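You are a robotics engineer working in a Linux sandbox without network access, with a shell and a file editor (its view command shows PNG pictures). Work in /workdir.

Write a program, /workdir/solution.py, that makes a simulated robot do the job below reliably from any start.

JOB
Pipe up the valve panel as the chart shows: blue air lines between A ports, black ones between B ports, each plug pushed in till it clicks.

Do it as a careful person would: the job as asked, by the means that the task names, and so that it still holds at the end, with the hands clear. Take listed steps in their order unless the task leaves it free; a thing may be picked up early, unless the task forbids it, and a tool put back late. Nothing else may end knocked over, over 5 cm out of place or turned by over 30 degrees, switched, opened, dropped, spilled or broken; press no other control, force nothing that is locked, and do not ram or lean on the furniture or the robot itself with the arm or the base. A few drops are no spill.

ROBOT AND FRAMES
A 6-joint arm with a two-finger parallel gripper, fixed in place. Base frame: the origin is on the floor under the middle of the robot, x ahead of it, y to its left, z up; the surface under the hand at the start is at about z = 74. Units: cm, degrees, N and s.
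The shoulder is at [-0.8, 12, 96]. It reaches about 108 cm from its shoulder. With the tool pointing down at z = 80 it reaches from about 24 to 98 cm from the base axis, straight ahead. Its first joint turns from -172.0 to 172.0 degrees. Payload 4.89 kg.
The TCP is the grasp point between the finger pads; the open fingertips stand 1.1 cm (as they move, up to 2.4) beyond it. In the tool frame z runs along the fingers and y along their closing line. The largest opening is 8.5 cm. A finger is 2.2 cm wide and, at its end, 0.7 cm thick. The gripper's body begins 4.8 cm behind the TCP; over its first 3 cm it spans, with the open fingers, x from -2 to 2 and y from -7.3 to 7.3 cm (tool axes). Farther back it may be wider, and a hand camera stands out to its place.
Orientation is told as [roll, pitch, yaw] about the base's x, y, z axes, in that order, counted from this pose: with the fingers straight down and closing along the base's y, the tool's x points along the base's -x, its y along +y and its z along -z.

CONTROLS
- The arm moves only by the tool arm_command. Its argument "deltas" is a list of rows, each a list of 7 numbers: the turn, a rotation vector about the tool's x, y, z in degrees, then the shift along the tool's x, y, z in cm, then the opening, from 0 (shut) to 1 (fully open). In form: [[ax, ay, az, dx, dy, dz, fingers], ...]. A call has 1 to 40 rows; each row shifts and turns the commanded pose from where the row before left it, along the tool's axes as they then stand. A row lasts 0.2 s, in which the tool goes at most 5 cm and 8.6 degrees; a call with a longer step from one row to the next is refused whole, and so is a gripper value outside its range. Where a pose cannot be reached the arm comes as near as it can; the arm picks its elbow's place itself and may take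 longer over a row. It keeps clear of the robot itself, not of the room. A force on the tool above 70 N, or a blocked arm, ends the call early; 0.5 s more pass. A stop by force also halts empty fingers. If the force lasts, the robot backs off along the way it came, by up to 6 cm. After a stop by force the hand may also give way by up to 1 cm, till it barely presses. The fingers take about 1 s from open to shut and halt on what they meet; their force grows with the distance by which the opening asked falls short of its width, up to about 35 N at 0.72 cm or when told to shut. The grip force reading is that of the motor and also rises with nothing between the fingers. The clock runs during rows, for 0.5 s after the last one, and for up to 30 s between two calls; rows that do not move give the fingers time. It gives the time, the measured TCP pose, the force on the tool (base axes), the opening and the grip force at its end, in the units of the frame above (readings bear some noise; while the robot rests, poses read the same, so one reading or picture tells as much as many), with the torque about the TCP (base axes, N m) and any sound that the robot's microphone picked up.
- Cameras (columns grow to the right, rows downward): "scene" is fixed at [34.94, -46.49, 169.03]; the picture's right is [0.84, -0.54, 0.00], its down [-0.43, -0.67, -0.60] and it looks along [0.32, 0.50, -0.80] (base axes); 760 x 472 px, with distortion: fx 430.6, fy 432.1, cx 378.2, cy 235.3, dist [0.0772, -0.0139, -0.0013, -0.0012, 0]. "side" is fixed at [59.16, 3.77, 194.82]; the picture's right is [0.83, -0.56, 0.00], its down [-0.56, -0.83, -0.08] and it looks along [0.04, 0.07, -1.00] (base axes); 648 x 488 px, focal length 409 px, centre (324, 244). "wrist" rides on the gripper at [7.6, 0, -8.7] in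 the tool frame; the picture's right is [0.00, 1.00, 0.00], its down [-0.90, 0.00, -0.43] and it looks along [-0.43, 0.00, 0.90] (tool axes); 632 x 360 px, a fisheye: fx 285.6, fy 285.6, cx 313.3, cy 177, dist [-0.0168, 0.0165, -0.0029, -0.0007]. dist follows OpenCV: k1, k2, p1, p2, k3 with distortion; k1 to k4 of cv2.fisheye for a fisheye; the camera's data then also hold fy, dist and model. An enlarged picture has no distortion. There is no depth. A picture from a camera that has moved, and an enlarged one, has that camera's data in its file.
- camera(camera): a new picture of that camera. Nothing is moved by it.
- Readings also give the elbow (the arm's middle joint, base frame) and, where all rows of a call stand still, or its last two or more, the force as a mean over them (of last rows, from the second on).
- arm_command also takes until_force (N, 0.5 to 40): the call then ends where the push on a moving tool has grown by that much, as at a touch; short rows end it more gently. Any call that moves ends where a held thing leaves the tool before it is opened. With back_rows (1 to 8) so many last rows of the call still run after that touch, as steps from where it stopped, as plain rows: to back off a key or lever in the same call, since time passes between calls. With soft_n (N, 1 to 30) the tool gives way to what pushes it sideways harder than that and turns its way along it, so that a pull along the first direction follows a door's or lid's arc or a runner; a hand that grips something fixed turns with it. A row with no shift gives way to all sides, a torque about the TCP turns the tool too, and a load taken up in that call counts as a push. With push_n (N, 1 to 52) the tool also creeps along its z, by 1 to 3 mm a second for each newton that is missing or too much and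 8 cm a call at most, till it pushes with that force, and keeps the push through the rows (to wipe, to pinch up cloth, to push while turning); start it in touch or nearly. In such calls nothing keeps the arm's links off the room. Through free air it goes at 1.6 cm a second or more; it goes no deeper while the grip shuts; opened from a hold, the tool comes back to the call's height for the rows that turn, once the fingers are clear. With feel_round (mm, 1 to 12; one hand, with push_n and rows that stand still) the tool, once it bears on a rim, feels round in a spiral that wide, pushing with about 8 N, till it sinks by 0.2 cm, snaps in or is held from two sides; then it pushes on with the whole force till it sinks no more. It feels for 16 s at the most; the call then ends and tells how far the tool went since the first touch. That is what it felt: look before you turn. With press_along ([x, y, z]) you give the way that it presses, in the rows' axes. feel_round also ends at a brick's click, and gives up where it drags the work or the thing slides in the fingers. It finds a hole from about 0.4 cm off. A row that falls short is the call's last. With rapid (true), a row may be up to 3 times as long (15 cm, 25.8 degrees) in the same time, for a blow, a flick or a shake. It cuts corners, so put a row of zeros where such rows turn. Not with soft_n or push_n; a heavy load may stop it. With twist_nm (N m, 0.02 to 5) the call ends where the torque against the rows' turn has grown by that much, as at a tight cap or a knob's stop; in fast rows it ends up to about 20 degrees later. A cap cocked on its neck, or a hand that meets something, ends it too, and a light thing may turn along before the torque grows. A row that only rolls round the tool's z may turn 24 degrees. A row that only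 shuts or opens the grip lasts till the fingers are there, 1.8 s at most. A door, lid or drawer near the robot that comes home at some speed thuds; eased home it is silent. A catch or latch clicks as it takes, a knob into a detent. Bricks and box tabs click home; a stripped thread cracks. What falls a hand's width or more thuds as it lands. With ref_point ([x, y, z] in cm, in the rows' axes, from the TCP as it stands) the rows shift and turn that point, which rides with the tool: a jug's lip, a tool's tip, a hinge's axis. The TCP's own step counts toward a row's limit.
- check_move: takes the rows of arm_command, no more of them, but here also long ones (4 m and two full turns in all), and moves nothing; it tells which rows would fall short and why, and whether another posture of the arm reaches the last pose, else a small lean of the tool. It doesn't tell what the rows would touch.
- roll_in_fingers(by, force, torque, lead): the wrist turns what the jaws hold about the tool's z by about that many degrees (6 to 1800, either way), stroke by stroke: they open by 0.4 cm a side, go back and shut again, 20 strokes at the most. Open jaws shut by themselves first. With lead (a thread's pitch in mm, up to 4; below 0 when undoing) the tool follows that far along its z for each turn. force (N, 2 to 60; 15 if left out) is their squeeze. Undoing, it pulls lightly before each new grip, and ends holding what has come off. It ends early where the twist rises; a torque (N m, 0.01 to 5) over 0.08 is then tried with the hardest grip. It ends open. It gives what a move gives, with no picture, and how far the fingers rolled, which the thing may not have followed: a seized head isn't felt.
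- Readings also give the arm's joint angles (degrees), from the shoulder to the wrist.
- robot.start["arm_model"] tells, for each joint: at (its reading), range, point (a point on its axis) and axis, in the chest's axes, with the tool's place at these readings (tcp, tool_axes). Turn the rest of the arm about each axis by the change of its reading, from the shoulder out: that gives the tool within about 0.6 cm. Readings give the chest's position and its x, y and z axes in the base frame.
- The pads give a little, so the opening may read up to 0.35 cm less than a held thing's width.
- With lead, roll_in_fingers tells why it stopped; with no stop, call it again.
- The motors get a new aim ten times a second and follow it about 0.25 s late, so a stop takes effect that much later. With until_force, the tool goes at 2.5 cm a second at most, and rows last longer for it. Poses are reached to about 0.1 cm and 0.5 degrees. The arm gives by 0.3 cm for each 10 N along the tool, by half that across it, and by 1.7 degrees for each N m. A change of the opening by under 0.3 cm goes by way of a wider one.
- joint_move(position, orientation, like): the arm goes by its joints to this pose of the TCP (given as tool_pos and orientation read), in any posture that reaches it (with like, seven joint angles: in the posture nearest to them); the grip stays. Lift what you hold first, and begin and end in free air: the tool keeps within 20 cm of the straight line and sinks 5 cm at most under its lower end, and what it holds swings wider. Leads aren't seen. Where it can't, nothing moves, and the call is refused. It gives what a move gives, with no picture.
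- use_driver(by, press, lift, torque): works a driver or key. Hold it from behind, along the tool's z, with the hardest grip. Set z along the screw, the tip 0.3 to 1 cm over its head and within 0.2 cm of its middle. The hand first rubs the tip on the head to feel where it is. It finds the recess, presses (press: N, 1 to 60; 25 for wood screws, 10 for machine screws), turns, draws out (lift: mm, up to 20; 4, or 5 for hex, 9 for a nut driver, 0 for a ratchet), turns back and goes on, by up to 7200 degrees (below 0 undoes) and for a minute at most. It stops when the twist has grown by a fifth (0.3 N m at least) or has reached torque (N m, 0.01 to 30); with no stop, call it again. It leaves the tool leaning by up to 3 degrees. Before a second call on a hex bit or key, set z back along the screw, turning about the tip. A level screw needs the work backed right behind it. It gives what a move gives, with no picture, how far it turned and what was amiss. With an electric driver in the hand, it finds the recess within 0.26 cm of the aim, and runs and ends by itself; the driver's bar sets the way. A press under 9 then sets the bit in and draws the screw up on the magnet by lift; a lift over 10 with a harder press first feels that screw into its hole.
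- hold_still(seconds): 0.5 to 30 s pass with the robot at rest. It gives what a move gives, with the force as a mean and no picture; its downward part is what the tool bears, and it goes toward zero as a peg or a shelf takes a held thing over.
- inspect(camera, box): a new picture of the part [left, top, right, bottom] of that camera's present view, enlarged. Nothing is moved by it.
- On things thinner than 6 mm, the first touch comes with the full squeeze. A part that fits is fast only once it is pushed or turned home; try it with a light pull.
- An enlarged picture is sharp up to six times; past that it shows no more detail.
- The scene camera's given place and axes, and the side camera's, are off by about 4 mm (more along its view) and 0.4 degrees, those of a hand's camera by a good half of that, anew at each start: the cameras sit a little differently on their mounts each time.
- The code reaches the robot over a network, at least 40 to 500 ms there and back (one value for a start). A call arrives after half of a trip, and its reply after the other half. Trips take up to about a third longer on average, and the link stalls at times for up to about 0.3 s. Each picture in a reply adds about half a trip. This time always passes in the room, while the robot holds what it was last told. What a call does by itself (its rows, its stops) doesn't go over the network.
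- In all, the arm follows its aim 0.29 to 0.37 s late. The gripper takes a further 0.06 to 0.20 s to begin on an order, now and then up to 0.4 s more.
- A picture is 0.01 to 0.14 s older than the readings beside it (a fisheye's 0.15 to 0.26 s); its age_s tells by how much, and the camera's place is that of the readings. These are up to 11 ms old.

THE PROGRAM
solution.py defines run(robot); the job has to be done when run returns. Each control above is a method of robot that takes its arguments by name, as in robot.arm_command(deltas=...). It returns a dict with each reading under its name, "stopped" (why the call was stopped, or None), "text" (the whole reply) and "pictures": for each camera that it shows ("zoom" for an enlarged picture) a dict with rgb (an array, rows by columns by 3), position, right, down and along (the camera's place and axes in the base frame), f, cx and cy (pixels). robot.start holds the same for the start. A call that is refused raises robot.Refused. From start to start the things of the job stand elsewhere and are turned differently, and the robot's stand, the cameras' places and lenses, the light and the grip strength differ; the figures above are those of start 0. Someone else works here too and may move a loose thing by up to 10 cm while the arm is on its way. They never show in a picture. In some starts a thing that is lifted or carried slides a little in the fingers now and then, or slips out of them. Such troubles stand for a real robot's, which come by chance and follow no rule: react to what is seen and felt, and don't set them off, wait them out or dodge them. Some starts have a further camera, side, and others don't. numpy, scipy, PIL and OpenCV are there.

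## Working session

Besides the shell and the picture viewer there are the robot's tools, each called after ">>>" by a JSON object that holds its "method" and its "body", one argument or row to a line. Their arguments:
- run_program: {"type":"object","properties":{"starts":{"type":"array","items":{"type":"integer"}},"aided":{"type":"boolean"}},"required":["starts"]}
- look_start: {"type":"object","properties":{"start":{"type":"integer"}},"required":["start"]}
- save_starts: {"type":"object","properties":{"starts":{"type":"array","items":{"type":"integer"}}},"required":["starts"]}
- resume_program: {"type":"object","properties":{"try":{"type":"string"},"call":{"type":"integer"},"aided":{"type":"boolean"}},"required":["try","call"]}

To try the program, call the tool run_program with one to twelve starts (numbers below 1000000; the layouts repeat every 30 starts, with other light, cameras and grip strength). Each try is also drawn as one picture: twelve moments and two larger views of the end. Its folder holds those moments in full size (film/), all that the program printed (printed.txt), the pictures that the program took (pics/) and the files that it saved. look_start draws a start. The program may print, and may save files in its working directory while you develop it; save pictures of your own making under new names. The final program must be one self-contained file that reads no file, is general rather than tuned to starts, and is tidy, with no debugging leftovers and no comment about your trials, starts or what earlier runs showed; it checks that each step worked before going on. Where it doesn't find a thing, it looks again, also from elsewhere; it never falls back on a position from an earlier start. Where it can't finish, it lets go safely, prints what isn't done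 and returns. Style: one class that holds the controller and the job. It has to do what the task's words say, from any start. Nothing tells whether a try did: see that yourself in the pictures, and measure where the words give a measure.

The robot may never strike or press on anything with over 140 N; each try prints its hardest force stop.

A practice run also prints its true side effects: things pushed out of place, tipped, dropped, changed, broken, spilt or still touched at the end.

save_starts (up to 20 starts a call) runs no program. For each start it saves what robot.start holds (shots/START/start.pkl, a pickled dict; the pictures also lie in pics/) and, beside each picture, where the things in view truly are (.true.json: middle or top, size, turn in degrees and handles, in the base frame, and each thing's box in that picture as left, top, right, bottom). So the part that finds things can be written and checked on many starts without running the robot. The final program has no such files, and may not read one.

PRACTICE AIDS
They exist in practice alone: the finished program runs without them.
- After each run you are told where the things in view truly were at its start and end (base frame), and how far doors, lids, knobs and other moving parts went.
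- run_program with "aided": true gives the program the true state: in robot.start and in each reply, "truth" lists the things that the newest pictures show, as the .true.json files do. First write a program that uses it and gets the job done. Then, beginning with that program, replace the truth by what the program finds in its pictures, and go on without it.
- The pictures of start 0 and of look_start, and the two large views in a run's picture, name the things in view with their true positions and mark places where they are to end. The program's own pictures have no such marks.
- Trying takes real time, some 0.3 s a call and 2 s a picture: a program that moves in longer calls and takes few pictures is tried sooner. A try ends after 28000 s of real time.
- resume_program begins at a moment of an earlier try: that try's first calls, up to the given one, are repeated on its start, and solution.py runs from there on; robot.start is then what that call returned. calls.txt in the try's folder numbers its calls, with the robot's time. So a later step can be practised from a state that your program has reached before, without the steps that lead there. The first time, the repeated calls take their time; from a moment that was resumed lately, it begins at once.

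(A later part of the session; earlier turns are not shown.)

```bash
cd /workdir && cat src/d_job.py
```

```text
    # ---------------------------------------------------------------- taking hold

    def grasp_pose(self, at, yaw):
        """The hand down on the bench at a place, with its yaw counted so that the wrist can roll to it."""
        pose = np.array([*at, GRIP_Z, yaw, 0.0])
        roll = self.arm_at(pose).roll
        pose[3] += roll - np.clip(wrapped(roll), -170, 170)
        return pose

    def plug_grasp(self, plug):
        return self.grasp_pose(plug.at - GRIP_BEHIND * heading(plug.heading), plug.heading)

    def clutter(self, plan, grasp, plug):
        """How much of the fingers' way to a plug is taken by hoses, and by other plugs, 0 to 1 each."""
        ahead, left = heading(grasp[3]), heading(grasp[3] + 90)
        points = np.concatenate([grid(grasp[:2] + side * 1.6 * left, ahead, left, 2.4, 1.2, 0.1)
                                 for side in (-1, 1)]).reshape(-1, 2)
        taken = np.zeros(len(points), bool)
        for other in plan.plugs:
            if other is not plug:
                offsets = points - other.at
                taken |= ((np.abs(offsets @ heading(other.heading)) < PLUG_HALF + 0.2)
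                          & (np.abs(offsets @ heading(other.heading + 90)) < 0.9))
        hoses = np.maximum(*(self.read(plan, plan.layers[..., colour], points) for colour in (BLUE, BLACK)))
        return hoses.mean(), taken.mean()

    def awkwardness(self, grasp):
        """What speaks against the hand going to a grasp; endless where it doesn't fit or reach."""
        gap = min(self.clearance(grasp), self.clearance(lifted(grasp, 10)))
        if gap < 0.3 or np.any((grasp[:2] < BENCH_CORNERS[0] + 1.5) | (grasp[:2] > BENCH_CORNERS[1] - 1.5)):
            return np.inf
        failed = sum(np.linalg.norm(grasp[:2] - place) < 1.5 for place in self.tried)
        return 2 * ramp(gap, 2, 0) + 20 * ramp(self.plan.fittings.query(grasp[:2])[0], 9, 6) + 7 * failed

    def plug_cost(self, plug):
        grasp = self.plug_grasp(plug)
        hoses, plugs = self.clutter(self.plan, grasp, plug)
        return self.awkwardness(grasp) + 20 * hoses + 100 * plugs + 5 * (1 - plug.fit) + 20 * ramp(plug.fit, 0.7, 0.5)

    def hose_grasp(self, line, drawback):
        """The best grasp on a line's hose alone, as (cost, pose, length along it); drawback weighs that length."""
        best = np.inf, None, None
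        for index in range(6, min(len(line.way) - 2, int(2 * HOSE_LENGTH) - 6), 2):
            yaw = np.degrees(np.arctan2(*(line.way[index + 2] - line.way[index - 2])[::-1]))
            points = grid(line.way[index], heading(yaw), heading(yaw + 90), 2.8, 3.4, 0.1)
            own, other, brass = (self.read(self.plan, self.plan.layers[..., layer], points)
                                 for layer in (line.colour, 1 - line.colour, BRASS))
            width = 0.1 * own.sum(0).mean()
            cost = (drawback(index / 2) + 200 * (other + brass).mean()
                    + 60 * max(width - 0.52, 0) + 60 * max(0.3 - width, 0))
            for grasp in (self.grasp_pose(line.way[index], yaw + turn) for turn in (0, 180) if cost < best[0]):
                total = cost + self.awkwardness(grasp) + abs(grasp[3]) / 100
                if total < best[0]:
                    best = total, grasp, index / 2
        return best

    def close_look(self, plug):
        """A plug as it lies now, seen from close above, and the plan of that view."""
        grasp = self.plug_grasp(plug)
        poses = [grasp + (*(ahead * heading(plug.heading)), rise, 0, 0)
                 for rise, ahead in ((12, 6), (12, 3), (12, 0), (16, 0), (16, -4))]
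        pose = next((pose for pose in poses if min(self.clearance(pose), self.clearance(lifted(pose, 5))) > 1.5),
                    lifted(grasp, 10))
        self.opening = OPEN / WIDE
        self.travel(lifted(pose, 5), pose)
        plan = self.mosaic([self.look(CLOSE_BOX)], plug.at - 12, plug.at + 12, 0.04)
        dump('close', plan)
        for other in plan.plugs:
            if (other.colour == plug.colour and np.linalg.norm(other.at - plug.at) < 1.5
                    and abs(wrapped(other.heading - plug.heading)) < 25):
                return other, plan
        raise RuntimeError("a plug no longer lies where it was seen")

    def pick(self, plug):
        """Grips a plug where it lies."""
        self.tried.append(self.plug_grasp(plug)[:2])
        plug, plan = self.close_look(plug)
        grasp = self.plug_grasp(plug)
        if self.clearance(grasp) < 0.1:
            raise RuntimeError("the hand has no room at a plug")
        grasp = lifted(grasp, 0.25 * (self.clutter(plan, grasp, plug)[0] > 0.02))
        log('pick', plug, self.clutter(plan, grasp, plug), grasp)
        self.move(lifted(grasp, 8), lifted(grasp, 1.8), speed=3.0, rest=1)
        if self.move(grasp, speed=0.4, until_force=5):
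            self.settle(grasp, 0.1)
        self.grip(0)
        position, axes = self.measured()
        log('  shut', self.reading['gripper_width'], position, self.force())
        if not 1.0 < self.reading["gripper_width"] < 1.55:
            self.let_go()
            raise RuntimeError("a plug was not caught cleanly")
        self.tip = axes.T @ (np.r_[plug.at + PLUG_HALF * heading(plug.heading), PLUG_Z] - position) * (1, 0, 1)

    def pinch(self, grasp):
        """Grips a hose where it lies, with the fingertips just off the bench."""
        self.tried.append(grasp[:2])
        self.opening = NARROW / WIDE
        self.travel(lifted(grasp, 16), lifted(grasp, 10))
        self.settle(lifted(grasp, 1.5), 0.15)
        self.move(lifted(self.pose(), -2.0), speed=0.2, until_force=3)
        self.move([*self.pose()[:2], self.measured()[0][2] + 0.12, *grasp[3:]], rest=1)
        self.grip(0)
        log('pinch', grasp, self.measured()[0], self.reading['gripper_width'], self.force(), self.reading['grasp_force'])

    def let_go(self):
        self.grip(OPEN)
        self.tip = None
        self.move(lifted(self.pose(), 10), speed=3.0)

    def holds_plug(self):
        return self.tip is not None and self.reading["gripper_width"] > 0.8

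    def holds_true(self):
        """Whether the held plug is level and sits where it was gripped, judged by how its pin shows."""
        view = self.look(HOLD_BOX)
        position, axes = self.measured()
        strip = grid(self.tip + (0.3, 0, 0), (0, 1, 0), (-1, 0, 0), 0.3, 4.0, 0.02)
        slope = ndimage.gaussian_filter1d(blueness(sample(view, position + strip @ axes.T)).mean(1), 2.5, order=1)
        along = np.linspace(0, 4, len(slope))
        root = along[np.argmin(np.where(np.abs(along - 1.75) < 1.05, slope, np.inf))]
        tip = along[np.argmax(np.where(np.abs(along - root - 1.1) < 0.6, slope, -np.inf))]
        log('  hold', root, tip, tip - root)
        return abs(tip - root - 0.84) < 0.15 and abs(tip - 2.42) < 0.36

    # ---------------------------------------------------------------- carrying lines

    def landing(self, line, side, port=None):
        """The clearest place on one side for a line's free end, within its reach of port, with a cost."""
        middle = side * 10.0 if port is None else PORT_Y[port]
        spots = np.array([(x, middle + side * out) for x in range(-24, -11, 2) for out in range(20, 31, 2)
                          if np.hypot(x + 3.5, out) < 33])
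        room = np.minimum(self.room(spots, line), self.room(spots + (0, 3 * side), line))
        tight = [self.clearance(self.grasp_pose(spot - (2.5, 0), 90 * side)) < 1 for spot in spots]
        costs = (np.abs(spots[:, 0] + 17) / 5 + np.abs(np.abs(spots[:, 1] - middle) - 27) / 8
                 - np.minimum(room, 7) + 5 * np.array(tight))
        return costs.min(), spots[np.argmin(costs)]

    def hoist(self, spot, length):
        """Draws a held line slowly up, till other lines have slid off its end; near spot if the reach is short."""
        start = self.pose()
        tops = [np.array([*(start[:2] + share * (spot - start[:2])), BENCH + length + 20, 0, pitch])
                for share in np.linspace(0, 1, 11) for pitch in (0, -20, -40, -60)]
        top = next((top for top in tops if min(self.clearance(top), self.clearance(lifted(top, -6))) > 4), tops[-2])
        log('  top', top)
        self.move(lifted(start, 4), speed=1.5)
        if not self.move(*self.route([lifted(start, 10), top]), speed=3.0, until_force=8):
            log('  snag', self.reading['stopped'], self.measured()[0], self.force())
            if self.reading["gripper_width"] > 0.1:
                self.travel(lifted(start, 10), lifted(start, 2), speed=2.0)
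            self.let_go()
            raise RuntimeError("a line was caught, or slipped, as it was lifted")

    def lay_out(self, spot, side, length, part):
        """Lifts a held line till its length hangs free, and lays part of that down from spot toward the middle."""
        x, y, touch = spot[0] + HANGS_BEHIND, spot[1], BENCH + length - 2
        self.hoist((x, y), length)
        dev_scene(self)
        top = self.pose()
        self.glide(self.eased([min(top[0], -4), top[1], top[2] - 5, *top[3:]]), self.eased([x, y, touch + 7, 0, 0]),
                   speed=1.5)
        dev_scene(self)
        self.glide(self.eased([x, y, touch, 0, 0]), self.eased([x, y - side * part * length, touch - part * length, 0, 0]),
                   speed=1.5)
        log('  laid', spot, self.eased([x, y, touch, 0, 0]), self.reading['gripper_width'])

    def put_down(self):
        """Lays the held plug on a clear place, within the hose's reach if its other end is plugged in."""
        here, fitted = self.pose(), self.half_fitted()
        spots = np.array([(x, y) for x in range(-24, -7, 2) for y in range(-48, 49, 2)], float)
        room = np.minimum(self.room(spots + (2, 0)), self.room(spots - (1, 0)))
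        costs = np.linalg.norm(spots - here[:2], axis=1) / 20 - spots[:, 0] / 8 - np.minimum(room, 4.5)
        if fitted:
            costs += np.maximum(np.linalg.norm(spots - (-3.5, PORT_Y[fitted[0]]), axis=1) - 30, 0)
        pose = next(pose for pose in (self.grasp_pose(spot, 0) for spot in spots[np.argsort(costs)])
                    if min(self.clearance(pose), self.clearance(lifted(pose, 10))) > 2)
        log('put down', pose)
        self.travel([*here[:2], max(here[2], BENCH + 11), *here[3:]], lifted(pose, 8), lifted(pose, 2), speed=2.5)
        self.move(lifted(pose, 0.2), speed=0.4, until_force=4)
        self.let_go()

    def fetch(self, line, grasp, along):
        """Brings a loose line whose plugs can't be gripped to the open bench, by its hose."""
        side = np.sign(grasp[1])
        self.pinch(grasp)
        self.lay_out(self.landing(line, side)[1], side, max(along, HOSE_LENGTH - along) + 2 * PLUG_HALF + 2, 0.72)
        self.move([*self.pose()[:2], BENCH + 6, 0, 0], speed=1.5)
        self.let_go()

    def draw_in(self, line, port, side, grasp, along):
        """Brings the free end of a half-fitted line to the open bench, by its hose."""
        anchor = np.array([-3.5, PORT_Y[port]])
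        way = self.landing(line, side, port)[1] - anchor
        reach = min(np.linalg.norm(way), 0.85 * along)
        spot = anchor + way / np.linalg.norm(way) * reach
        height = min(LINE_LENGTH - along + 3, 3 + np.sqrt((0.93 * along) ** 2 - reach ** 2))
        log('draw in', grasp, along, spot, height)
        self.pinch(grasp)
        inward = 0.8 * grasp[:2] + 0.2 * anchor
        self.move(*self.route([self.eased([*inward, BENCH + height, grasp[3], 0]),
                               self.eased([*spot, BENCH + height, grasp[3], 0]),
                               self.eased([spot[0], spot[1] - side * 0.7 * (height - 5), BENCH + 5, grasp[3], 0])]),
                  speed=1.5, until_force=6)
        self.let_go()

    # ---------------------------------------------------------------- plugging in

    def resists_pull(self):
        """Whether the held plug stays in its port under a light pull."""
        depth = self.measured()[0][0]
        for back in (0.3, 0.5, 0.7):
            self.move([depth - back, *self.pose()[1:]], rest=3)
            log('  pull', self.measured()[0], self.force())
            if self.force()[0] > 3:
                self.move(self.pose() + (0.2, 0, 0, 0, 0))
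                return True
        return False

    def seat(self, port):
        """The hand's pose with the held plug home in a port."""
        offset = np.median(self.offsets[1:] or self.offsets, 0) * (0, 1, 0.5)
        return np.r_[PORTS[port] + (PIN_LENGTH, 0, 0) - FINGERS_DOWN @ self.tip + offset, 0, 0]

    def push(self, port):
        """Pushes the held plug on till it clicks, tries it and lets go. If it won't go in, draws it back."""
        self.heard.discard("snap")
        self.move([self.seat(port)[0] + 1.0, *self.pose()[1:]], speed=0.15, until_force=18)
        log('  push', self.heard, self.measured()[0], self.force(), self.reading['stopped'] is not None)
        if "snap" not in self.heard and self.holds_plug():
            self.move(self.pose(), rest=3, push_n=22, press_along=[-1, 0, 0], feel_round=4)
            log('  feel', self.heard, self.measured()[0], self.force())
        if "snap" in self.heard:
            self.plugged.add(port)
            self.offsets.append(self.measured()[0] + FINGERS_DOWN @ self.tip - PORTS[port])
        fast = "snap" in self.heard and self.resists_pull()
        if not fast and self.move(self.pose() - (5, 0, 0, 0, 0), speed=0.3, until_force=12):
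            self.plugged.discard(port)
            return False
        self.plugged.add(port)
        self.tried, self.regrips = [], 0
        if not fast:
            self.heard.add("pop")
        self.let_go()
        return True

    def insert(self, port):
        """Brings the held plug to a port and pushes it in; lays it down if it sits badly in the hand."""
        seat = self.seat(port)
        self.travel(seat + (-7, 0, 7, 0, 0), seat + (-7, 0, 1, 0, 0), speed=2.5)
        if self.holds_true() or self.regrips % 3 == 2:
            self.settle(seat - (PIN_LENGTH + 0.5, 0, 0, 0, 0), 0.06)
            log('  pre', port, seat, self.measured()[0], self.reading['gripper_width'])
            if self.push(port):
                return
        self.regrips += 1
        self.put_down()

    def reseat(self, port, gap):
        """Grips a plug that stands out of its port by gap, and pushes it home."""
        self.opening = OPEN / WIDE
        self.tip = np.array([-PLUG_HALF - GRIP_BEHIND, 0, GRIP_Z - PLUG_Z])
        grasp = self.seat(port) - (gap, 0, 0, 0, 0)
        self.travel(lifted(grasp, 14), lifted(grasp, 6))
        self.settle(grasp, 0.06)
        self.grip(0)
        if not self.push(port):
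            self.put_down()

    def port_gap(self, view, port):
        """How far the plug in a port stands out, by where its bright collar begins; None if it holds no such plug."""
        patch = grid(PORTS[port] - (4.2, 0, 0), (0, 1, 0), (-1, 0, 0), 3.2, 5.0, 0.05)
        body = self.colours(view, patch, 0.05)[2:18, 24:41, port % 2].mean()
        strip = grid(PORTS[port] + (-3.3, 0, 0.5), (0, 1, 0), (-1, 0, 0), 0.5, 2.2, 0.02)
        rise = ndimage.gaussian_filter1d(np.log(sample(view, strip)[..., 0] + 10).mean(1), 3, order=1)
        gap = -strip[np.argmax(rise), 0, 0] - COLLAR_OUT
        log('  port', port, body, gap)
        return gap if body > 0.45 else None

    def check_ports(self):
        """Looks at the plugs from above, and pushes home what stands out. True if none did."""
        self.opening = 1.0
        gaps = {}
        for side, ports in ((1, range(6)), (-1, range(6, 12))):
            self.travel([-2.2, side * 12, BENCH + 26.3, 0, 6.5])
            view = self.look(SURVEY_BOX)
            gaps.update({port: self.port_gap(view, port) for port in self.plugged.intersection(ports)})
        self.heard.discard("pop")
        self.plugged = {port for port, gap in gaps.items() if gap is not None}
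        for port in sorted(self.plugged):
            if gaps[port] > 0.25:
                self.heard.add("pop")
                self.reseat(port, gaps[port])
        return "pop" not in self.heard

    # ---------------------------------------------------------------- the job

    def choose_line(self):
        """The easiest loose line to take next, with a plug to grip or else a grasp on its hose."""
        wanted = {pair[0] % 2 for pair in self.pairs if self.plugged.isdisjoint(pair)}
        for spots in (LEFT_SIDE * (1, self.side), LEFT_SIDE * (1, -self.side), WHOLE_BENCH):
            self.survey(spots)
            lines, options = self.loose_lines(), []
            for line in (line for line in lines if line.colour in wanted):
                cost = 2 * self.times_covered(line, lines) + 2 * (len(line.plugs) < 2)
                options += [(cost + self.plug_cost(plug) + plug.at[0] / 20, line, plug, None) for plug in line.plugs]
                hold = self.hose_grasp(line, lambda along: min(along, HOSE_LENGTH - along) / 5)
                options.append((cost + hold[0] + 7, line, None, hold[1:]))
            options = [option for option in options if np.isfinite(option[0])]
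            log('options', [(round(float(o[0]), 1), o[1].colour, o[2].at if o[2] else 'hose') for o in options])
            if options:
                return lines, *min(options, key=lambda option: option[0])[1:]
        raise RuntimeError("no loose line was found")

    def start_line(self):
        """Takes a loose line and plugs one of its ends in."""
        lines, line, plug, hold = self.choose_line()
        self.side = 1 if line.plugs[0].at[1] > 0 else -1
        if plug is None:
            self.fetch(line, *hold)
            return
        pairs = sorted((pair for pair in self.pairs if pair[0] % 2 == line.colour and self.plugged.isdisjoint(pair)),
                       key=lambda pair: -self.side * PORT_Y[list(pair)].mean())
        alike = sum(other.colour == line.colour and len(other.plugs) == 2 for other in lines)
        pair = pairs[np.clip(alike, 1, min(len(pairs), 2)) - 1]
        options = []
        for side, port in ((1, pair[1]), (-1, pair[0])):
            cost, spot = self.landing(line, side, port)
            options.append((cost + 4 * (side != self.side), side, port, spot))
        _, side, port, spot = min(options, key=lambda option: option[0])
        log('line', pair, port, options)
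        self.pick(plug)
        self.lay_out(spot, side, LINE_LENGTH, 0.5)
        self.insert(port)

    def free_end(self, port, side):
        """The line that sits in a port, with its loose plug if that can be found."""
        near = [(-15, PORT_Y[port] + side * out) for out in (6, 34)]
        rear = PORTS[port] - (3.5, 0, 0)
        for spots in (near, near[:1] + [spot for spot in WHOLE_BENCH if np.linalg.norm(np.subtract(spot, near[0])) > 20]):
            self.survey(spots)
            view = min(self.plan.views, key=lambda view: np.linalg.norm(view.eye[:2] - rear[:2]))
            start = np.r_[on_plane(view, project(view, rear), 2, BENCH + 0.5)[:2], 180.0]
            plugs = [plug for plug in self.plan.plugs
                     if plug.colour == port % 2 and np.linalg.norm(plug.at - rear[:2]) < LINE_LENGTH]
            way, plug = self.trace(port % 2, start, plugs)
            if plug is not None:
                return SimpleNamespace(colour=port % 2, way=way, plugs=[plug])
        single = [line.plugs[0] for line in self.loose_lines()
                  if len(line.plugs) == 1 and any(line.plugs[0] is plug for plug in plugs)]
        return SimpleNamespace(colour=port % 2, way=way, plugs=single if len(single) == 1 else [])

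    def finish_line(self, first, second):
        """Plugs the free end of the line that sits in first into second."""
        side = np.sign(PORT_Y[second] - PORT_Y[first])
        line = self.free_end(first, side)
        log('mate', first, line.plugs)
        by_plug = self.plug_cost(line.plugs[0]) if line.plugs else np.inf
        by_hose, *hold = self.hose_grasp(line, lambda along: max(32 - along, 0) / 2 + 20 * (along < 12))
        log('  costs', by_plug, by_hose)
        if by_hose + 12 < by_plug:
            self.draw_in(line, first, side, *hold)
            return
        if np.isinf(by_plug):
            raise RuntimeError("the free end of a line can't be reached")
        self.pick(line.plugs[0])
        here = self.pose()
        inward = 0.9 * here[:2] + 0.1 * PORTS[first, :2]
        self.move(lifted(here, 3), self.eased([*inward, BENCH + 12, *here[3:]]), speed=2.5)
        self.insert(second)

    def half_fitted(self):
        """The ports of the line that has one end in, the fitted one first; or None."""
        return next((sorted(pair, key=lambda port: port not in self.plugged) for pair in self.pairs
                     if len(self.plugged.intersection(pair)) == 1), None)

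    def undone(self):
        return [pair for pair in self.pairs if not self.plugged.issuperset(pair)]

    def recover(self):
        """After a setback: brings the hand into free air and lays down what it holds."""
        here = self.pose()
        outward = (here[:3] - self.hub())[:2] / np.linalg.norm((here[:3] - self.hub())[:2])
        rise = np.clip(BENCH + 14 - here[2], 0, 10)
        ways = [here + (*(out * outward), rise, 0, 0) for out in (0, 6, -6, 12)]
        self.move(max(ways, key=lambda pose: min(self.clearance(pose), 3)), speed=2.0, until_force=20)
        if self.holds_plug():
            self.put_down()
        elif self.opening == 0:
            self.let_go()

    def step(self):
        """Does the next part of the job. True once all is seen to be done."""
        if not self.pairs:
            self.find_panel()
            self.read_chart(self.calibrate())
        elif "pop" in self.heard or not self.undone():
            return self.check_ports() and not self.undone()
        elif self.half_fitted():
            self.finish_line(*self.half_fitted())
        else:
            self.start_line()
        return False

    def give_up(self):
        """Leaves the hand empty and clear, and tells what isn't done."""
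        try:
            self.recover()
        except (RuntimeError, self.robot.Refused):
            self.robot.arm_command(deltas=[[0.0] * 6 + [OPEN / WIDE]])
        if not self.pairs:
            print("Not done: no line is plugged in, since the panel or its chart could not be made out.")
        for first, second in self.undone():
            print(f"Not done: the line between the {'AB'[first % 2]} ports of blocks {first // 2 + 1} and "
                  f"{second // 2 + 1} from the left.")
        if self.pairs and not self.undone():
            print("Not done: a plug could not be confirmed to be home.")

    def work(self):
        """Goes on step by step, over setbacks, till the job is done or the steps have run out."""
        troubled = False
        for _ in range(MOST_STEPS):
            try:
                if troubled:
                    troubled = False
                    self.recover()
                if self.step():
                    print("All six air lines are plugged in as the chart shows.")
                    return
            except (RuntimeError, self.robot.Refused) as trouble:
                print(f"Setback: {trouble}.")
                log('TROUBLE', trouble)
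                troubled = True
        self.give_up()
```

```bash
cd /workdir && cat src/b_map.py src/c_find.py src/dev_rec.py src/dev_run.py; cat build.sh brief.sh
```

```text
    # ---------------------------------------------------------------- mapping the bench

    def hidden(self, view):
        """The pixels in which the fixtures or the open fingers hide the bench."""
        mask = np.zeros(view.rgb.shape[:2], np.uint8)
        position, axes = self.measured(view.reading)
        half = view.reading["gripper_width"] / 2
        ahead = 1.2 + 1.3 * np.sqrt(max(1 - (half / 4.3) ** 2, 0))
        solids = [corners(box) for box in self.fixtures]
        solids += [position + corners(np.array(box)) @ axes.T for side in (-1, 1) for box in (
            [(-1.3, side * (half - 0.2), -3.0), (1.3, side * (half + 1.9), ahead + 0.15)],
            [(-2.1, side * (half - 1.5), -6.0), (2.1, side * 8.0, ahead - 3.4)])]
        for solid in solids:
            if ((solid - view.eye) @ view.axes[2]).min() > 0.5:
                outline = np.clip(project(view, solid), -3e4, 3e4).astype(np.int32)
                cv2.fillConvexPoly(mask, cv2.convexHull(outline), 1)
        return mask

    def colours(self, view, points, step):
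        """Per point: how blue, black and brass it is, whether it is in sight, and how much blue light it gives."""
        pixels = project(view, points).astype(np.float32)
        seen = cv2.remap(1 - self.hidden(view), pixels[..., 0], pixels[..., 1], cv2.INTER_NEAREST) > 0
        seen = ndimage.binary_erosion(seen, border_value=1)
        if seen.sum() < 400:
            return np.zeros(seen.shape + (5,), np.float32)
        level = np.log(sample(view, points) + 8.0)
        light, tint = level.mean(-1), level[..., 2] - level[..., :2].mean(-1)
        pale = seen & (light >= np.percentile(light[seen], 55))
        bench = seen & (light > np.median(light[pale]) - 0.4) & (np.abs(tint - np.median(tint[pale])) < 0.1)
        coarse = (level.shape[1] // 8, level.shape[0] // 8)
        blurred = [cv2.GaussianBlur(cv2.resize(layer.astype(np.float32), coarse, interpolation=cv2.INTER_AREA),
                                    (0, 0), 0.2 / step) for layer in (bench, bench * light, bench * tint)]
        usual = [(total + 1e-3 * np.median(layer[pale])) / (blurred[0] + 1e-3)
                 for total, layer in zip(blurred[1:], (light, tint))]
        light, tint = (layer - cv2.resize(mean, layer.shape[::-1]) for layer, mean in zip((light, tint), usual))
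        blue, brass = ramp(tint, 0.35, 0.7), ramp(tint, -0.2, -0.45)
        black = ramp(light, -0.4, -0.8) * ramp(tint, 0.5, 0.3) * (1 - brass)
        glow = np.exp(light) * np.maximum(tint, 0)
        return np.dstack([blue, black, brass, np.ones_like(blue), glow]).astype(np.float32) * seen[..., None]

    def mosaic(self, views, low, high, step):
        """A plan of the bench between two corners; each point comes from the view most nearly above it."""
        x, y = np.arange(low[0], high[0], step), np.arange(low[1], high[1], step)
        points = np.dstack(np.broadcast_arrays(x[:, None], y[None, :], BENCH + 0.5))
        layers, slant = np.zeros(points.shape[:2] + (5,), np.float32), np.full(points.shape[:2], np.inf)
        for view in views:
            size = len(view.rgb)
            outline = on_plane(view, [(0, 0), (0, size), (size, 0), (size, size)], 2, BENCH + 0.5)[:, :2]
            first, last = (np.maximum((edge - low) / step, 0).astype(int) for edge in (outline.min(0), outline.max(0)))
            window = np.s_[first[0]:last[0], first[1]:last[1]]
            if min(points[window].shape[:2]) < 16:
                continue
            colours = self.colours(view, points[window], step)
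            away = np.linalg.norm(points[window][..., :2] - view.eye[:2], axis=-1)
            better = (colours[..., SEEN] > 0) & (away < slant[window])
            layers[window][better], slant[window][better] = colours[better], away[better]
        plan = SimpleNamespace(layers=layers, low=np.array(low, float), step=step, views=views)
        plan.plugs = self.find_plugs(plan)
        thick = cv2.distanceTransform((layers[..., BRASS] > 0.5).astype(np.uint8), cv2.DIST_L2, 5) * step > 0.55
        plan.fittings = cKDTree(plan.low + step * np.argwhere(thick))    # brass that is no plug's pin
        return plan

    def survey(self, spots):
        """Makes a fresh plan of the bench round spots."""
        self.opening = 1.0
        spots, views = list(spots), []
        while spots:
            spots.sort(key=lambda spot: np.linalg.norm(self.pose()[:2] - spot))
            pose = self.viewpoint(spots.pop(0), (42, 38, 34, 30))
            if pose is not None:
                self.travel(pose)
                views.append(self.look(SURVEY_BOX))
        self.plan = self.mosaic(views, (-36, -68), (36, 68), 0.08)
        dump('plan', self.plan)

    @staticmethod
    def read(plan, layer, points):
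        return ndimage.map_coordinates(layer, np.moveaxis((points - plan.low) / plan.step, -1, 0), order=1)

    def plug_fit(self, plan, colour, places):
        """How well a plug of that colour fits at places (x, y, heading); 1 at best."""
        def mean(layer, along, across):
            a, b = (v.ravel() for v in np.meshgrid(along, across))
            cos, sin = heading(places[:, 2])[..., None]
            points = np.stack([a * cos - b * sin, a * sin + b * cos], -1) + places[:, None, :2]
            return self.read(plan, layer, points).mean(1)

        own, brass = plan.layers[..., colour], plan.layers[..., BRASS]
        body = mean(own, np.linspace(-1.4, 1.0, 9), np.linspace(-0.5, 0.5, 5))
        flanks = mean(own, np.linspace(-1.4, 1.0, 7), (-0.95, -0.75, 0.75, 0.95))
        ends = mean(own, (-1.85, -1.65, 1.25, 1.45), (-0.55, -0.45, 0.45, 0.55))
        pin = mean(brass, np.linspace(1.3, 2.2, 5), (-0.18, 0.0, 0.18))
        beyond = mean(brass, np.linspace(2.0, 3.6, 5), (-1.0, -0.65, 0.65, 1.0))
        hose = mean(own, np.linspace(-3.3, -2.5, 3), (-0.1, 0.1))
        return 0.55 * body - 0.25 * flanks - 0.15 * ends + 0.35 * pin - 0.6 * beyond + 0.1 * hose

    def find_plugs(self, plan):
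        """The loose plugs on a plan, the clearest first."""
        plugs = []
        for colour in (BLUE, BLACK):
            solid = ndimage.binary_closing(plan.layers[..., colour] > 0.5, iterations=int(round(0.1 / plan.step)))
            depth = cv2.distanceTransform(solid.astype(np.uint8), cv2.DIST_L2, 5) * plan.step
            pins = cv2.distanceTransform((plan.layers[..., BRASS] < 0.5).astype(np.uint8), cv2.DIST_L2, 5) * plan.step
            cores, count = ndimage.label((depth > 0.4) & (depth < 1.2) & (pins < 2.2))
            for core in ndimage.center_of_mass(cores > 0, cores, range(1, count + 1)):
                place = np.r_[plan.low + plan.step * np.array(core), 0.0]
                for shifts, turns in ((np.linspace(-0.6, 0.6, 5), np.arange(0, 360, 12)),
                                      (np.linspace(-0.3, 0.3, 7), np.linspace(-9, 9, 7)),
                                      (np.linspace(-0.08, 0.08, 5), np.linspace(-3, 3, 7))):
                    places = place + np.stack(np.meshgrid(shifts, shifts, turns), -1).reshape(-1, 3)
                    fits = self.plug_fit(plan, colour, places)
                    place = places[np.argmax(fits)]
                if fits.max() > 0.55 and not (-4 < place[0] < 3 and abs(place[1]) < 25):
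                    plugs.append(SimpleNamespace(colour=colour, at=place[:2], heading=wrapped(place[2]), fit=fits.max()))
        plugs.sort(key=lambda plug: -plug.fit)
        return [plug for i, plug in enumerate(plugs)
                if all(np.linalg.norm(plug.at - other.at) > 1.1 for other in plugs[:i])]

    @staticmethod
    def tail(plug):
        """Where a plug's hose begins and which way it runs."""
        return np.r_[plug.at - PLUG_HALF * heading(plug.heading), plug.heading + 180]

    def trace(self, colour, start, plugs):
        """Follows a hose from start (x, y, heading): its way, and the one of plugs that it ends in, or None."""
        plan = self.plan
        own, other = (np.minimum(1.2 * cv2.GaussianBlur(plan.layers[..., layer], (0, 0), 0.1 / plan.step), 1)
                      for layer in (colour, 1 - colour))
        likely = np.maximum.reduce([own, 0.6 * other, 0.6 * plan.layers[..., BRASS], 0.55 * (1 - plan.layers[..., SEEN])])
        turns = np.linspace(-28, 28, 15)
        shifts = np.linspace(-0.6, 0.6, 7)[:, None] * heading(start[2] + 90)
        states = np.array([(*(start[:2] + shift), start[2] + turn, 0.0) for shift in shifts for turn in (-12, 0, 12)])
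        costs, ways = np.zeros(len(states)), states[:, None, :2]
        least, best = 40.0, None
        for length in np.arange(0.5, HOSE_LENGTH + 4, 0.5):
            angles = states[:, 2:3] + turns
            points = states[:, None, :2] + 0.5 * np.moveaxis(heading(angles), 0, -1)
            total = (costs[:, None] + 3 * (1 - self.read(plan, likely, points)) ** 2
                     + (turns / 30) ** 2 + ((turns - states[:, 3:]) / 20) ** 2).ravel()
            order = np.argsort(total)[:6000]
            states = np.dstack([points, angles, np.broadcast_to(turns, angles.shape)]).reshape(-1, 4)[order]
            cells = np.round(states[:, :3] / (0.25, 0.25, 8.0)) @ (1e6, 1e3, 1.0)
            keep = np.sort(np.unique(cells, return_index=True)[1])[:1200]
            states, costs = states[keep], total[order[keep]]
            ways = np.concatenate([ways[order[keep] // len(turns)], states[:, None, :2]], 1)
            if length < HOSE_LENGTH:
                open_way = ways[0]
            for plug in plugs:
                end = self.tail(plug)
                final = (costs + np.sum((states[:, :2] - end[:2]) ** 2, 1) / 0.5 ** 2
                         + (wrapped(states[:, 2] - end[2] - 180) / 20) ** 2 + (length - HOSE_LENGTH) ** 2)
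                if final.min() < least:
                    least, best = final.min(), (ways[np.argmin(final)], plug)
        log('   trace', colour, start, least)
        astray = np.cumsum(self.read(plan, likely, open_way) < 0.3) > 2
        return best or (open_way[~astray], None)

    def loose_lines(self):
        """The lines on the plan, each with its colour, its way and the one or two plugs found on it."""
        lines, plugs = [], list(self.plan.plugs)
        while plugs:
            plug = plugs.pop(0)
            way, mate = self.trace(plug.colour, self.tail(plug), [other for other in plugs if other.colour == plug.colour])
            plugs = [other for other in plugs if other is not mate]
            lines.append(SimpleNamespace(colour=plug.colour, way=way, plugs=[plug] + [mate] * (mate is not None)))
        return lines

    def times_covered(self, line, lines):
        """How often other lines cross over a line; where both have one colour, that counts half."""
        glow = ndimage.maximum_filter(self.plan.layers[..., GLOW], 3)
        count = 0.0
        for other in lines:
            if other is line:
                continue
            blue, black = (resampled([one.plugs[0].at, *one.way, *(plug.at for plug in one.plugs[1:])], 0.1)
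                           for one in sorted((line, other), key=lambda one: one.colour))
            shine = self.read(self.plan, glow, blue)
            crossings, number = ndimage.label(cKDTree(black).query(blue)[0] < 0.3)
            for crossing in range(1, number + 1):
                upper = BLACK if shine[crossings == crossing].min() < 0.6 * np.median(shine) else BLUE
                count += 0.5 if other.colour == line.colour else upper == other.colour
        return count

    def room(self, spots, line=None):
        """How far spots are from anything on the plan but line, and from what the plan doesn't show."""
        layers = self.plan.layers[::3, ::3]
        taken = (layers[..., :SEEN].max(-1) > 0.6) | (layers[..., SEEN] < 0.5)
        points = self.plan.low + 3 * self.plan.step * np.argwhere(taken)
        if line is not None:
            points = points[cKDTree([*line.way, *(plug.at for plug in line.plugs)]).query(points)[0] > 1.2]
        return cKDTree(points).query(spots)[0]


class Recorder:
    def __init__(self, robot):
        self._r = robot; self.start = robot.start; self.Refused = robot.Refused; self.log = [('start', {}, self._strip(robot.start))]
    def _strip(self, r):
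        r = dict(r)
        r['pictures'] = {k: {**v, 'rgb': cv2.imencode('.png', np.ascontiguousarray(v['rgb']))[1]} for k, v in r.get('pictures', {}).items()}
        return r
    def __getattr__(self, n):
        def call(**k):
            r = getattr(self._r, n)(**k); self.log.append((n, k, self._strip(r))); return r
        return call
    def save(self):
        import pickle; pickle.dump(self.log, open('log.pkl', 'wb'))


def log(*a):
    with open('log.txt', 'a') as f: print('[%d %.0f]' % (len(REC[0].log) - 1, REC[0].log[-1][2].get('time', 0)), *a, file=f)


def dump(name, plan):
    L = plan.layers; im = np.full(L.shape[:2] + (3,), 235., np.float32) * np.where(L[..., 3:4] > 0, 1, 0.6)
    for k, c in enumerate([(255, 80, 0), (0, 0, 0), (0, 150, 255)]): im = im * (1 - L[..., k:k + 1]) + L[..., k:k + 1] * np.array(c)
    im = im.astype(np.uint8)
    px = lambda p: tuple(np.round((np.array(p) - plan.low) / plan.step)[::-1].astype(int).tolist())
    for q in plan.plugs: cv2.line(im, px(q.at - 2.3 * heading(q.heading)), px(q.at + 2.3 * heading(q.heading)), (0, 200, 0), 2)
    cv2.imwrite('%s_%04d.png' % (name, len(REC[0].log) - 1), im[::-1, ::-1])


def dev_scene(p): p.robot.camera(camera='scene')


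REC = []
def run(robot):
    np.set_printoptions(precision=2, suppress=True, linewidth=200)
    rec = Recorder(robot); REC[:] = [rec]
    try:
        p = Piper(rec)
        p.work()
    finally:
        rec.save()
cat src/a_head.py src/b_map.py src/c_find.py src/d_job.py src/dev_rec.py src/dev_run.py > solution.py; python3 -m py_compile solution.py
for d in "$@"; do echo == $d; sh showlog.sh $d 130 | awk '/ hold /{ if ($6>0.99||$6<0.69||$5>2.78||$5<2.06) print; next} /put down|TROUBLE|feel|draw|pinch|snag/' | tr '\n' ';' | sed 's/\] / /g; s/\[//g' ; echo; sh showlog.sh $d 130 | grep " port " | tail -12 | awk '{printf "%.2f/%.2f ", $5, $6}'; echo; done
```

```bash
cd /workdir && diff src/d_job.py tmp/d_try.py; cat t20.py plans.py; cat t15.py | head -80
```

```text
14,26c14,24
<     def clutter(self, plan, grasp, plug):
<         """How much of the fingers' way to a plug is taken by hoses, and by other plugs, 0 to 1 each."""
<         ahead, left = heading(grasp[3]), heading(grasp[3] + 90)
<         points = np.concatenate([grid(grasp[:2] + side * 1.6 * left, ahead, left, 2.4, 1.2, 0.1)
<                                  for side in (-1, 1)]).reshape(-1, 2)
<         taken = np.zeros(len(points), bool)
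<         for other in plan.plugs:
<             if other is not plug:
<                 offsets = points - other.at
<                 taken |= ((np.abs(offsets @ heading(other.heading)) < PLUG_HALF + 0.2)
<                           & (np.abs(offsets @ heading(other.heading + 90)) < 0.9))
<         hoses = np.maximum(*(self.read(plan, plan.layers[..., colour], points) for colour in (BLUE, BLACK)))
<         return hoses.mean(), taken.mean()
---
>     def clutter(self, line, plug):
>         """How much of other hoses and plugs lies where the fingers go, and across the plug's neck; in square cm."""
>         offsets = grid((-2.5, 0), (1, 0), (0, 1), 7.0, 4.4, 0.1)
>         along, across = offsets[..., 0], np.abs(offsets[..., 1])
>         points = plug.at + offsets @ np.array([heading(plug.heading), heading(plug.heading + 90)])
>         own, other, brass = (self.read(self.plan, self.plan.layers[..., layer], points) > 0.8
>                              for layer in (plug.colour, 1 - plug.colour, BRASS))
>         hose = (line.way if plug is line.plugs[0] else line.way[::-1])[:14]
>         itself = (cKDTree(resampled([self.tail(plug)[:2], *hose], 0.1)).query(points)[0] < 0.5) | ((across < 0.85) & (along > -2.5))
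>         taken = ndimage.binary_opening(other | ((own | brass) & ~itself), np.ones((2, 2)))
>         return 0.01 * np.sum(taken & (along > -2.0)), 0.01 * np.sum(taken & (along <= -2.0) & (across < 0.9))
from plans import *
from montage import montage
m=core('src/a_head.py','src/b_map.py','src/c_find.py','tmp/d_try.py',quiet=True)
R=[];seen=set()
for e,pl in plans():
    p=piper(m,e,pl)
    for line in e['lines']:
        if e['kind']!='loose': line.way=line.way[::-1]
        for q in line.plugs:
            key=(e['run'],round(q.at[0]/.7),round(q.at[1]/.7))
            c=p.clutter(line,q)
            pts=q.at+m.grid((-1.5,0),(0,1),(-1,0),8,12,0.08)@np.array([m.heading(q.heading),m.heading(q.heading+90)])
            if key in seen: continue
            seen.add(key)
            R.append((*c,e['run'][-2:]+' %d'%e['i'],draw(np.dstack([p.read(pl,pl.layers[...,k],pts) for k in range(4)]))))
pickle.dump(R,open('tmp/cl.pkl','wb'))
A=np.array([r[:2] for r in R]); print(len(A)); print(np.histogram(A[:,0],[0,.01,.05,.1,.2,.3,.5,.8,1.2,9])[0]); print(np.histogram(A[:,1],[0,.01,.05,.1,.2,.3,.5,.8,1.2,9])[0])
R=[r for r in R if r[0]+r[1]>0.04]; R.sort(key=lambda r:r[0]+r[1])
R=R[::max(1,len(R)//100)]
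montage([r[3] for r in R],'tmp/m.png',18,1.0,['%.2f %.2f'%r[:2] for r in R])
from replay import *
import glob
from scipy.spatial import cKDTree
def plans(pat='*'):
    for fn in sorted(glob.glob(f'tmp/plans_{pat}.pkl')):
        for e in pickle.load(open(fn,'rb')):
            L=np.stack(np.hsplit(cv2.imdecode(e['png'],0),5),-1).astype(np.float32)/np.array([255,255,255,255,100],np.float32)
            pl=types.SimpleNamespace(layers=L,low=e['low'],step=e['step'],plugs=e['plugs'])
            thick=cv2.distanceTransform((L[...,2]>0.5).astype(np.uint8),cv2.DIST_L2,5)*pl.step>0.55
            pl.fittings=cKDTree(pl.low+pl.step*np.argwhere(thick))
            yield e,pl
def piper(m,e,pl):
    p=m.Piper(types.SimpleNamespace(start=e['start'])); p.origin,p.turn,p.fixtures,p.plugged,p.plan=e['origin'],e['turn'],e['fixtures'],e['plugged'],pl
    return p
def draw(L):
    im=np.full(L.shape[:2]+(3,),235.,np.float32)*np.where(L[...,3:4]>0,1,0.6)
    for k,c in enumerate([(255,80,0),(0,0,0),(0,150,255)]): im=im*(1-L[...,k:k+1])+L[...,k:k+1]*np.array(c)
    return im.astype(np.uint8)
from replay import *
import t6,json,itertools
from scipy.spatial.transform import Rotation
m=core('src/a_head.py','src/b_map.py','src/c_find.py','src/d_job.py',quiet=True); m.dump=lambda *a:None; m.dev_scene=lambda p:None
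p0,V=t6.setup('010_start4')
for d in (1,4,7,11,16,22,26,21):
    q,_=t6.setup(f'010_start{d}'); q.__class__=m.Piper; print(d,q.hub(),q.turn)
class Kin:
    Refused=type('R',(Exception,),{})
    def __init__(s,start): s.start=start; s.p=np.array(start['tool_pos']); s.R=m.FINGERS_DOWN.copy(); s.bad=[]; s.n=[]
    def arm_command(s,deltas,**k):
        assert len(deltas)<=40; s.n.append(len(deltas))
        for r in deltas:
            assert np.linalg.norm(r[:3])<8.6 and np.linalg.norm(r[3:6])<5,r
            s.p=s.p+s.R@r[3:6]; s.R=s.R@Rotation.from_rotvec(r[:3],degrees=True).as_matrix()
            P=s.piper; pos=P.frame().T@(s.p-P.origin); ax=P.frame().T@s.R
            pose=np.array([*pos,np.degrees(np.arctan2(-ax[0,1],ax[1,1])),np.degrees(np.arctan2(ax[2,0],-ax[2,2]))])
            c=P.clearance(pose,8.5*r[6])
            if c<0.3: s.bad.append((round(c,1),pose.round(0)))
        return dict(tool_pos=s.p,orientation=Rotation.from_matrix(s.R@m.FINGERS_DOWN).as_euler('xyz',degrees=True),stopped=None,gripper_width=1.4,force=[0,0,0])
if __name__=='__main__':
  for dist,turn,y in itertools.product((51.5,62),(-45,0,45),(0,)):
    k=Kin(p0.robot.start); p=m.Piper(k); k.piper=p; p.mount=p0.mount
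    p.set_frame([*(np.array([6,0])+dist*m.heading(turn)),0],turn); p.fixtures=np.concatenate([m.PANEL,m.CHART+(0,4,0)])
    p.move([-12,0,100,0,0]); k.bad=[]
    print('==',dist,turn)
    for s in [*m.LEFT_SIDE,*(m.LEFT_SIDE*(1,-1)),*m.WHOLE_BENCH]+[(-15,y) for y in (-20,-8,0,4,11,20)]:
        v=p.viewpoint(s,(42,38,34,30))
        if v is None: print('none',s); continue
        eye=v[:3]+m.attitude(*v[3:])@p.mount[0]
        if np.linalg.norm(eye[:2]-s)>13 or eye[2]<112: print('  far',s,eye,v[4])
        p.travel(v)
        if k.bad: print('   bad travel',s,len(k.bad),k.bad[len(k.bad)//2]); k.bad=[]
    p.opening=0
    for g,spot,side in (((15,40,76.5,20,0),(-18,17),1),((19,-24,76.5,0,0),(-18,-30),-1),((5,45,76.5,-30,0),(-15,-12),-1),((0,-33,76.5,-30,0),(-21,14),1),((-18,30,76.5,90,0),(-21,33),1)):
        p.move(g); k.bad=[]; k.n=[]
        p.lay_out(np.array(spot,float),side,m.LINE_LENGTH,0.5)
        print(g,k.n,p.pose(),len(k.bad),k.bad[len(k.bad)//2:][:1])
```

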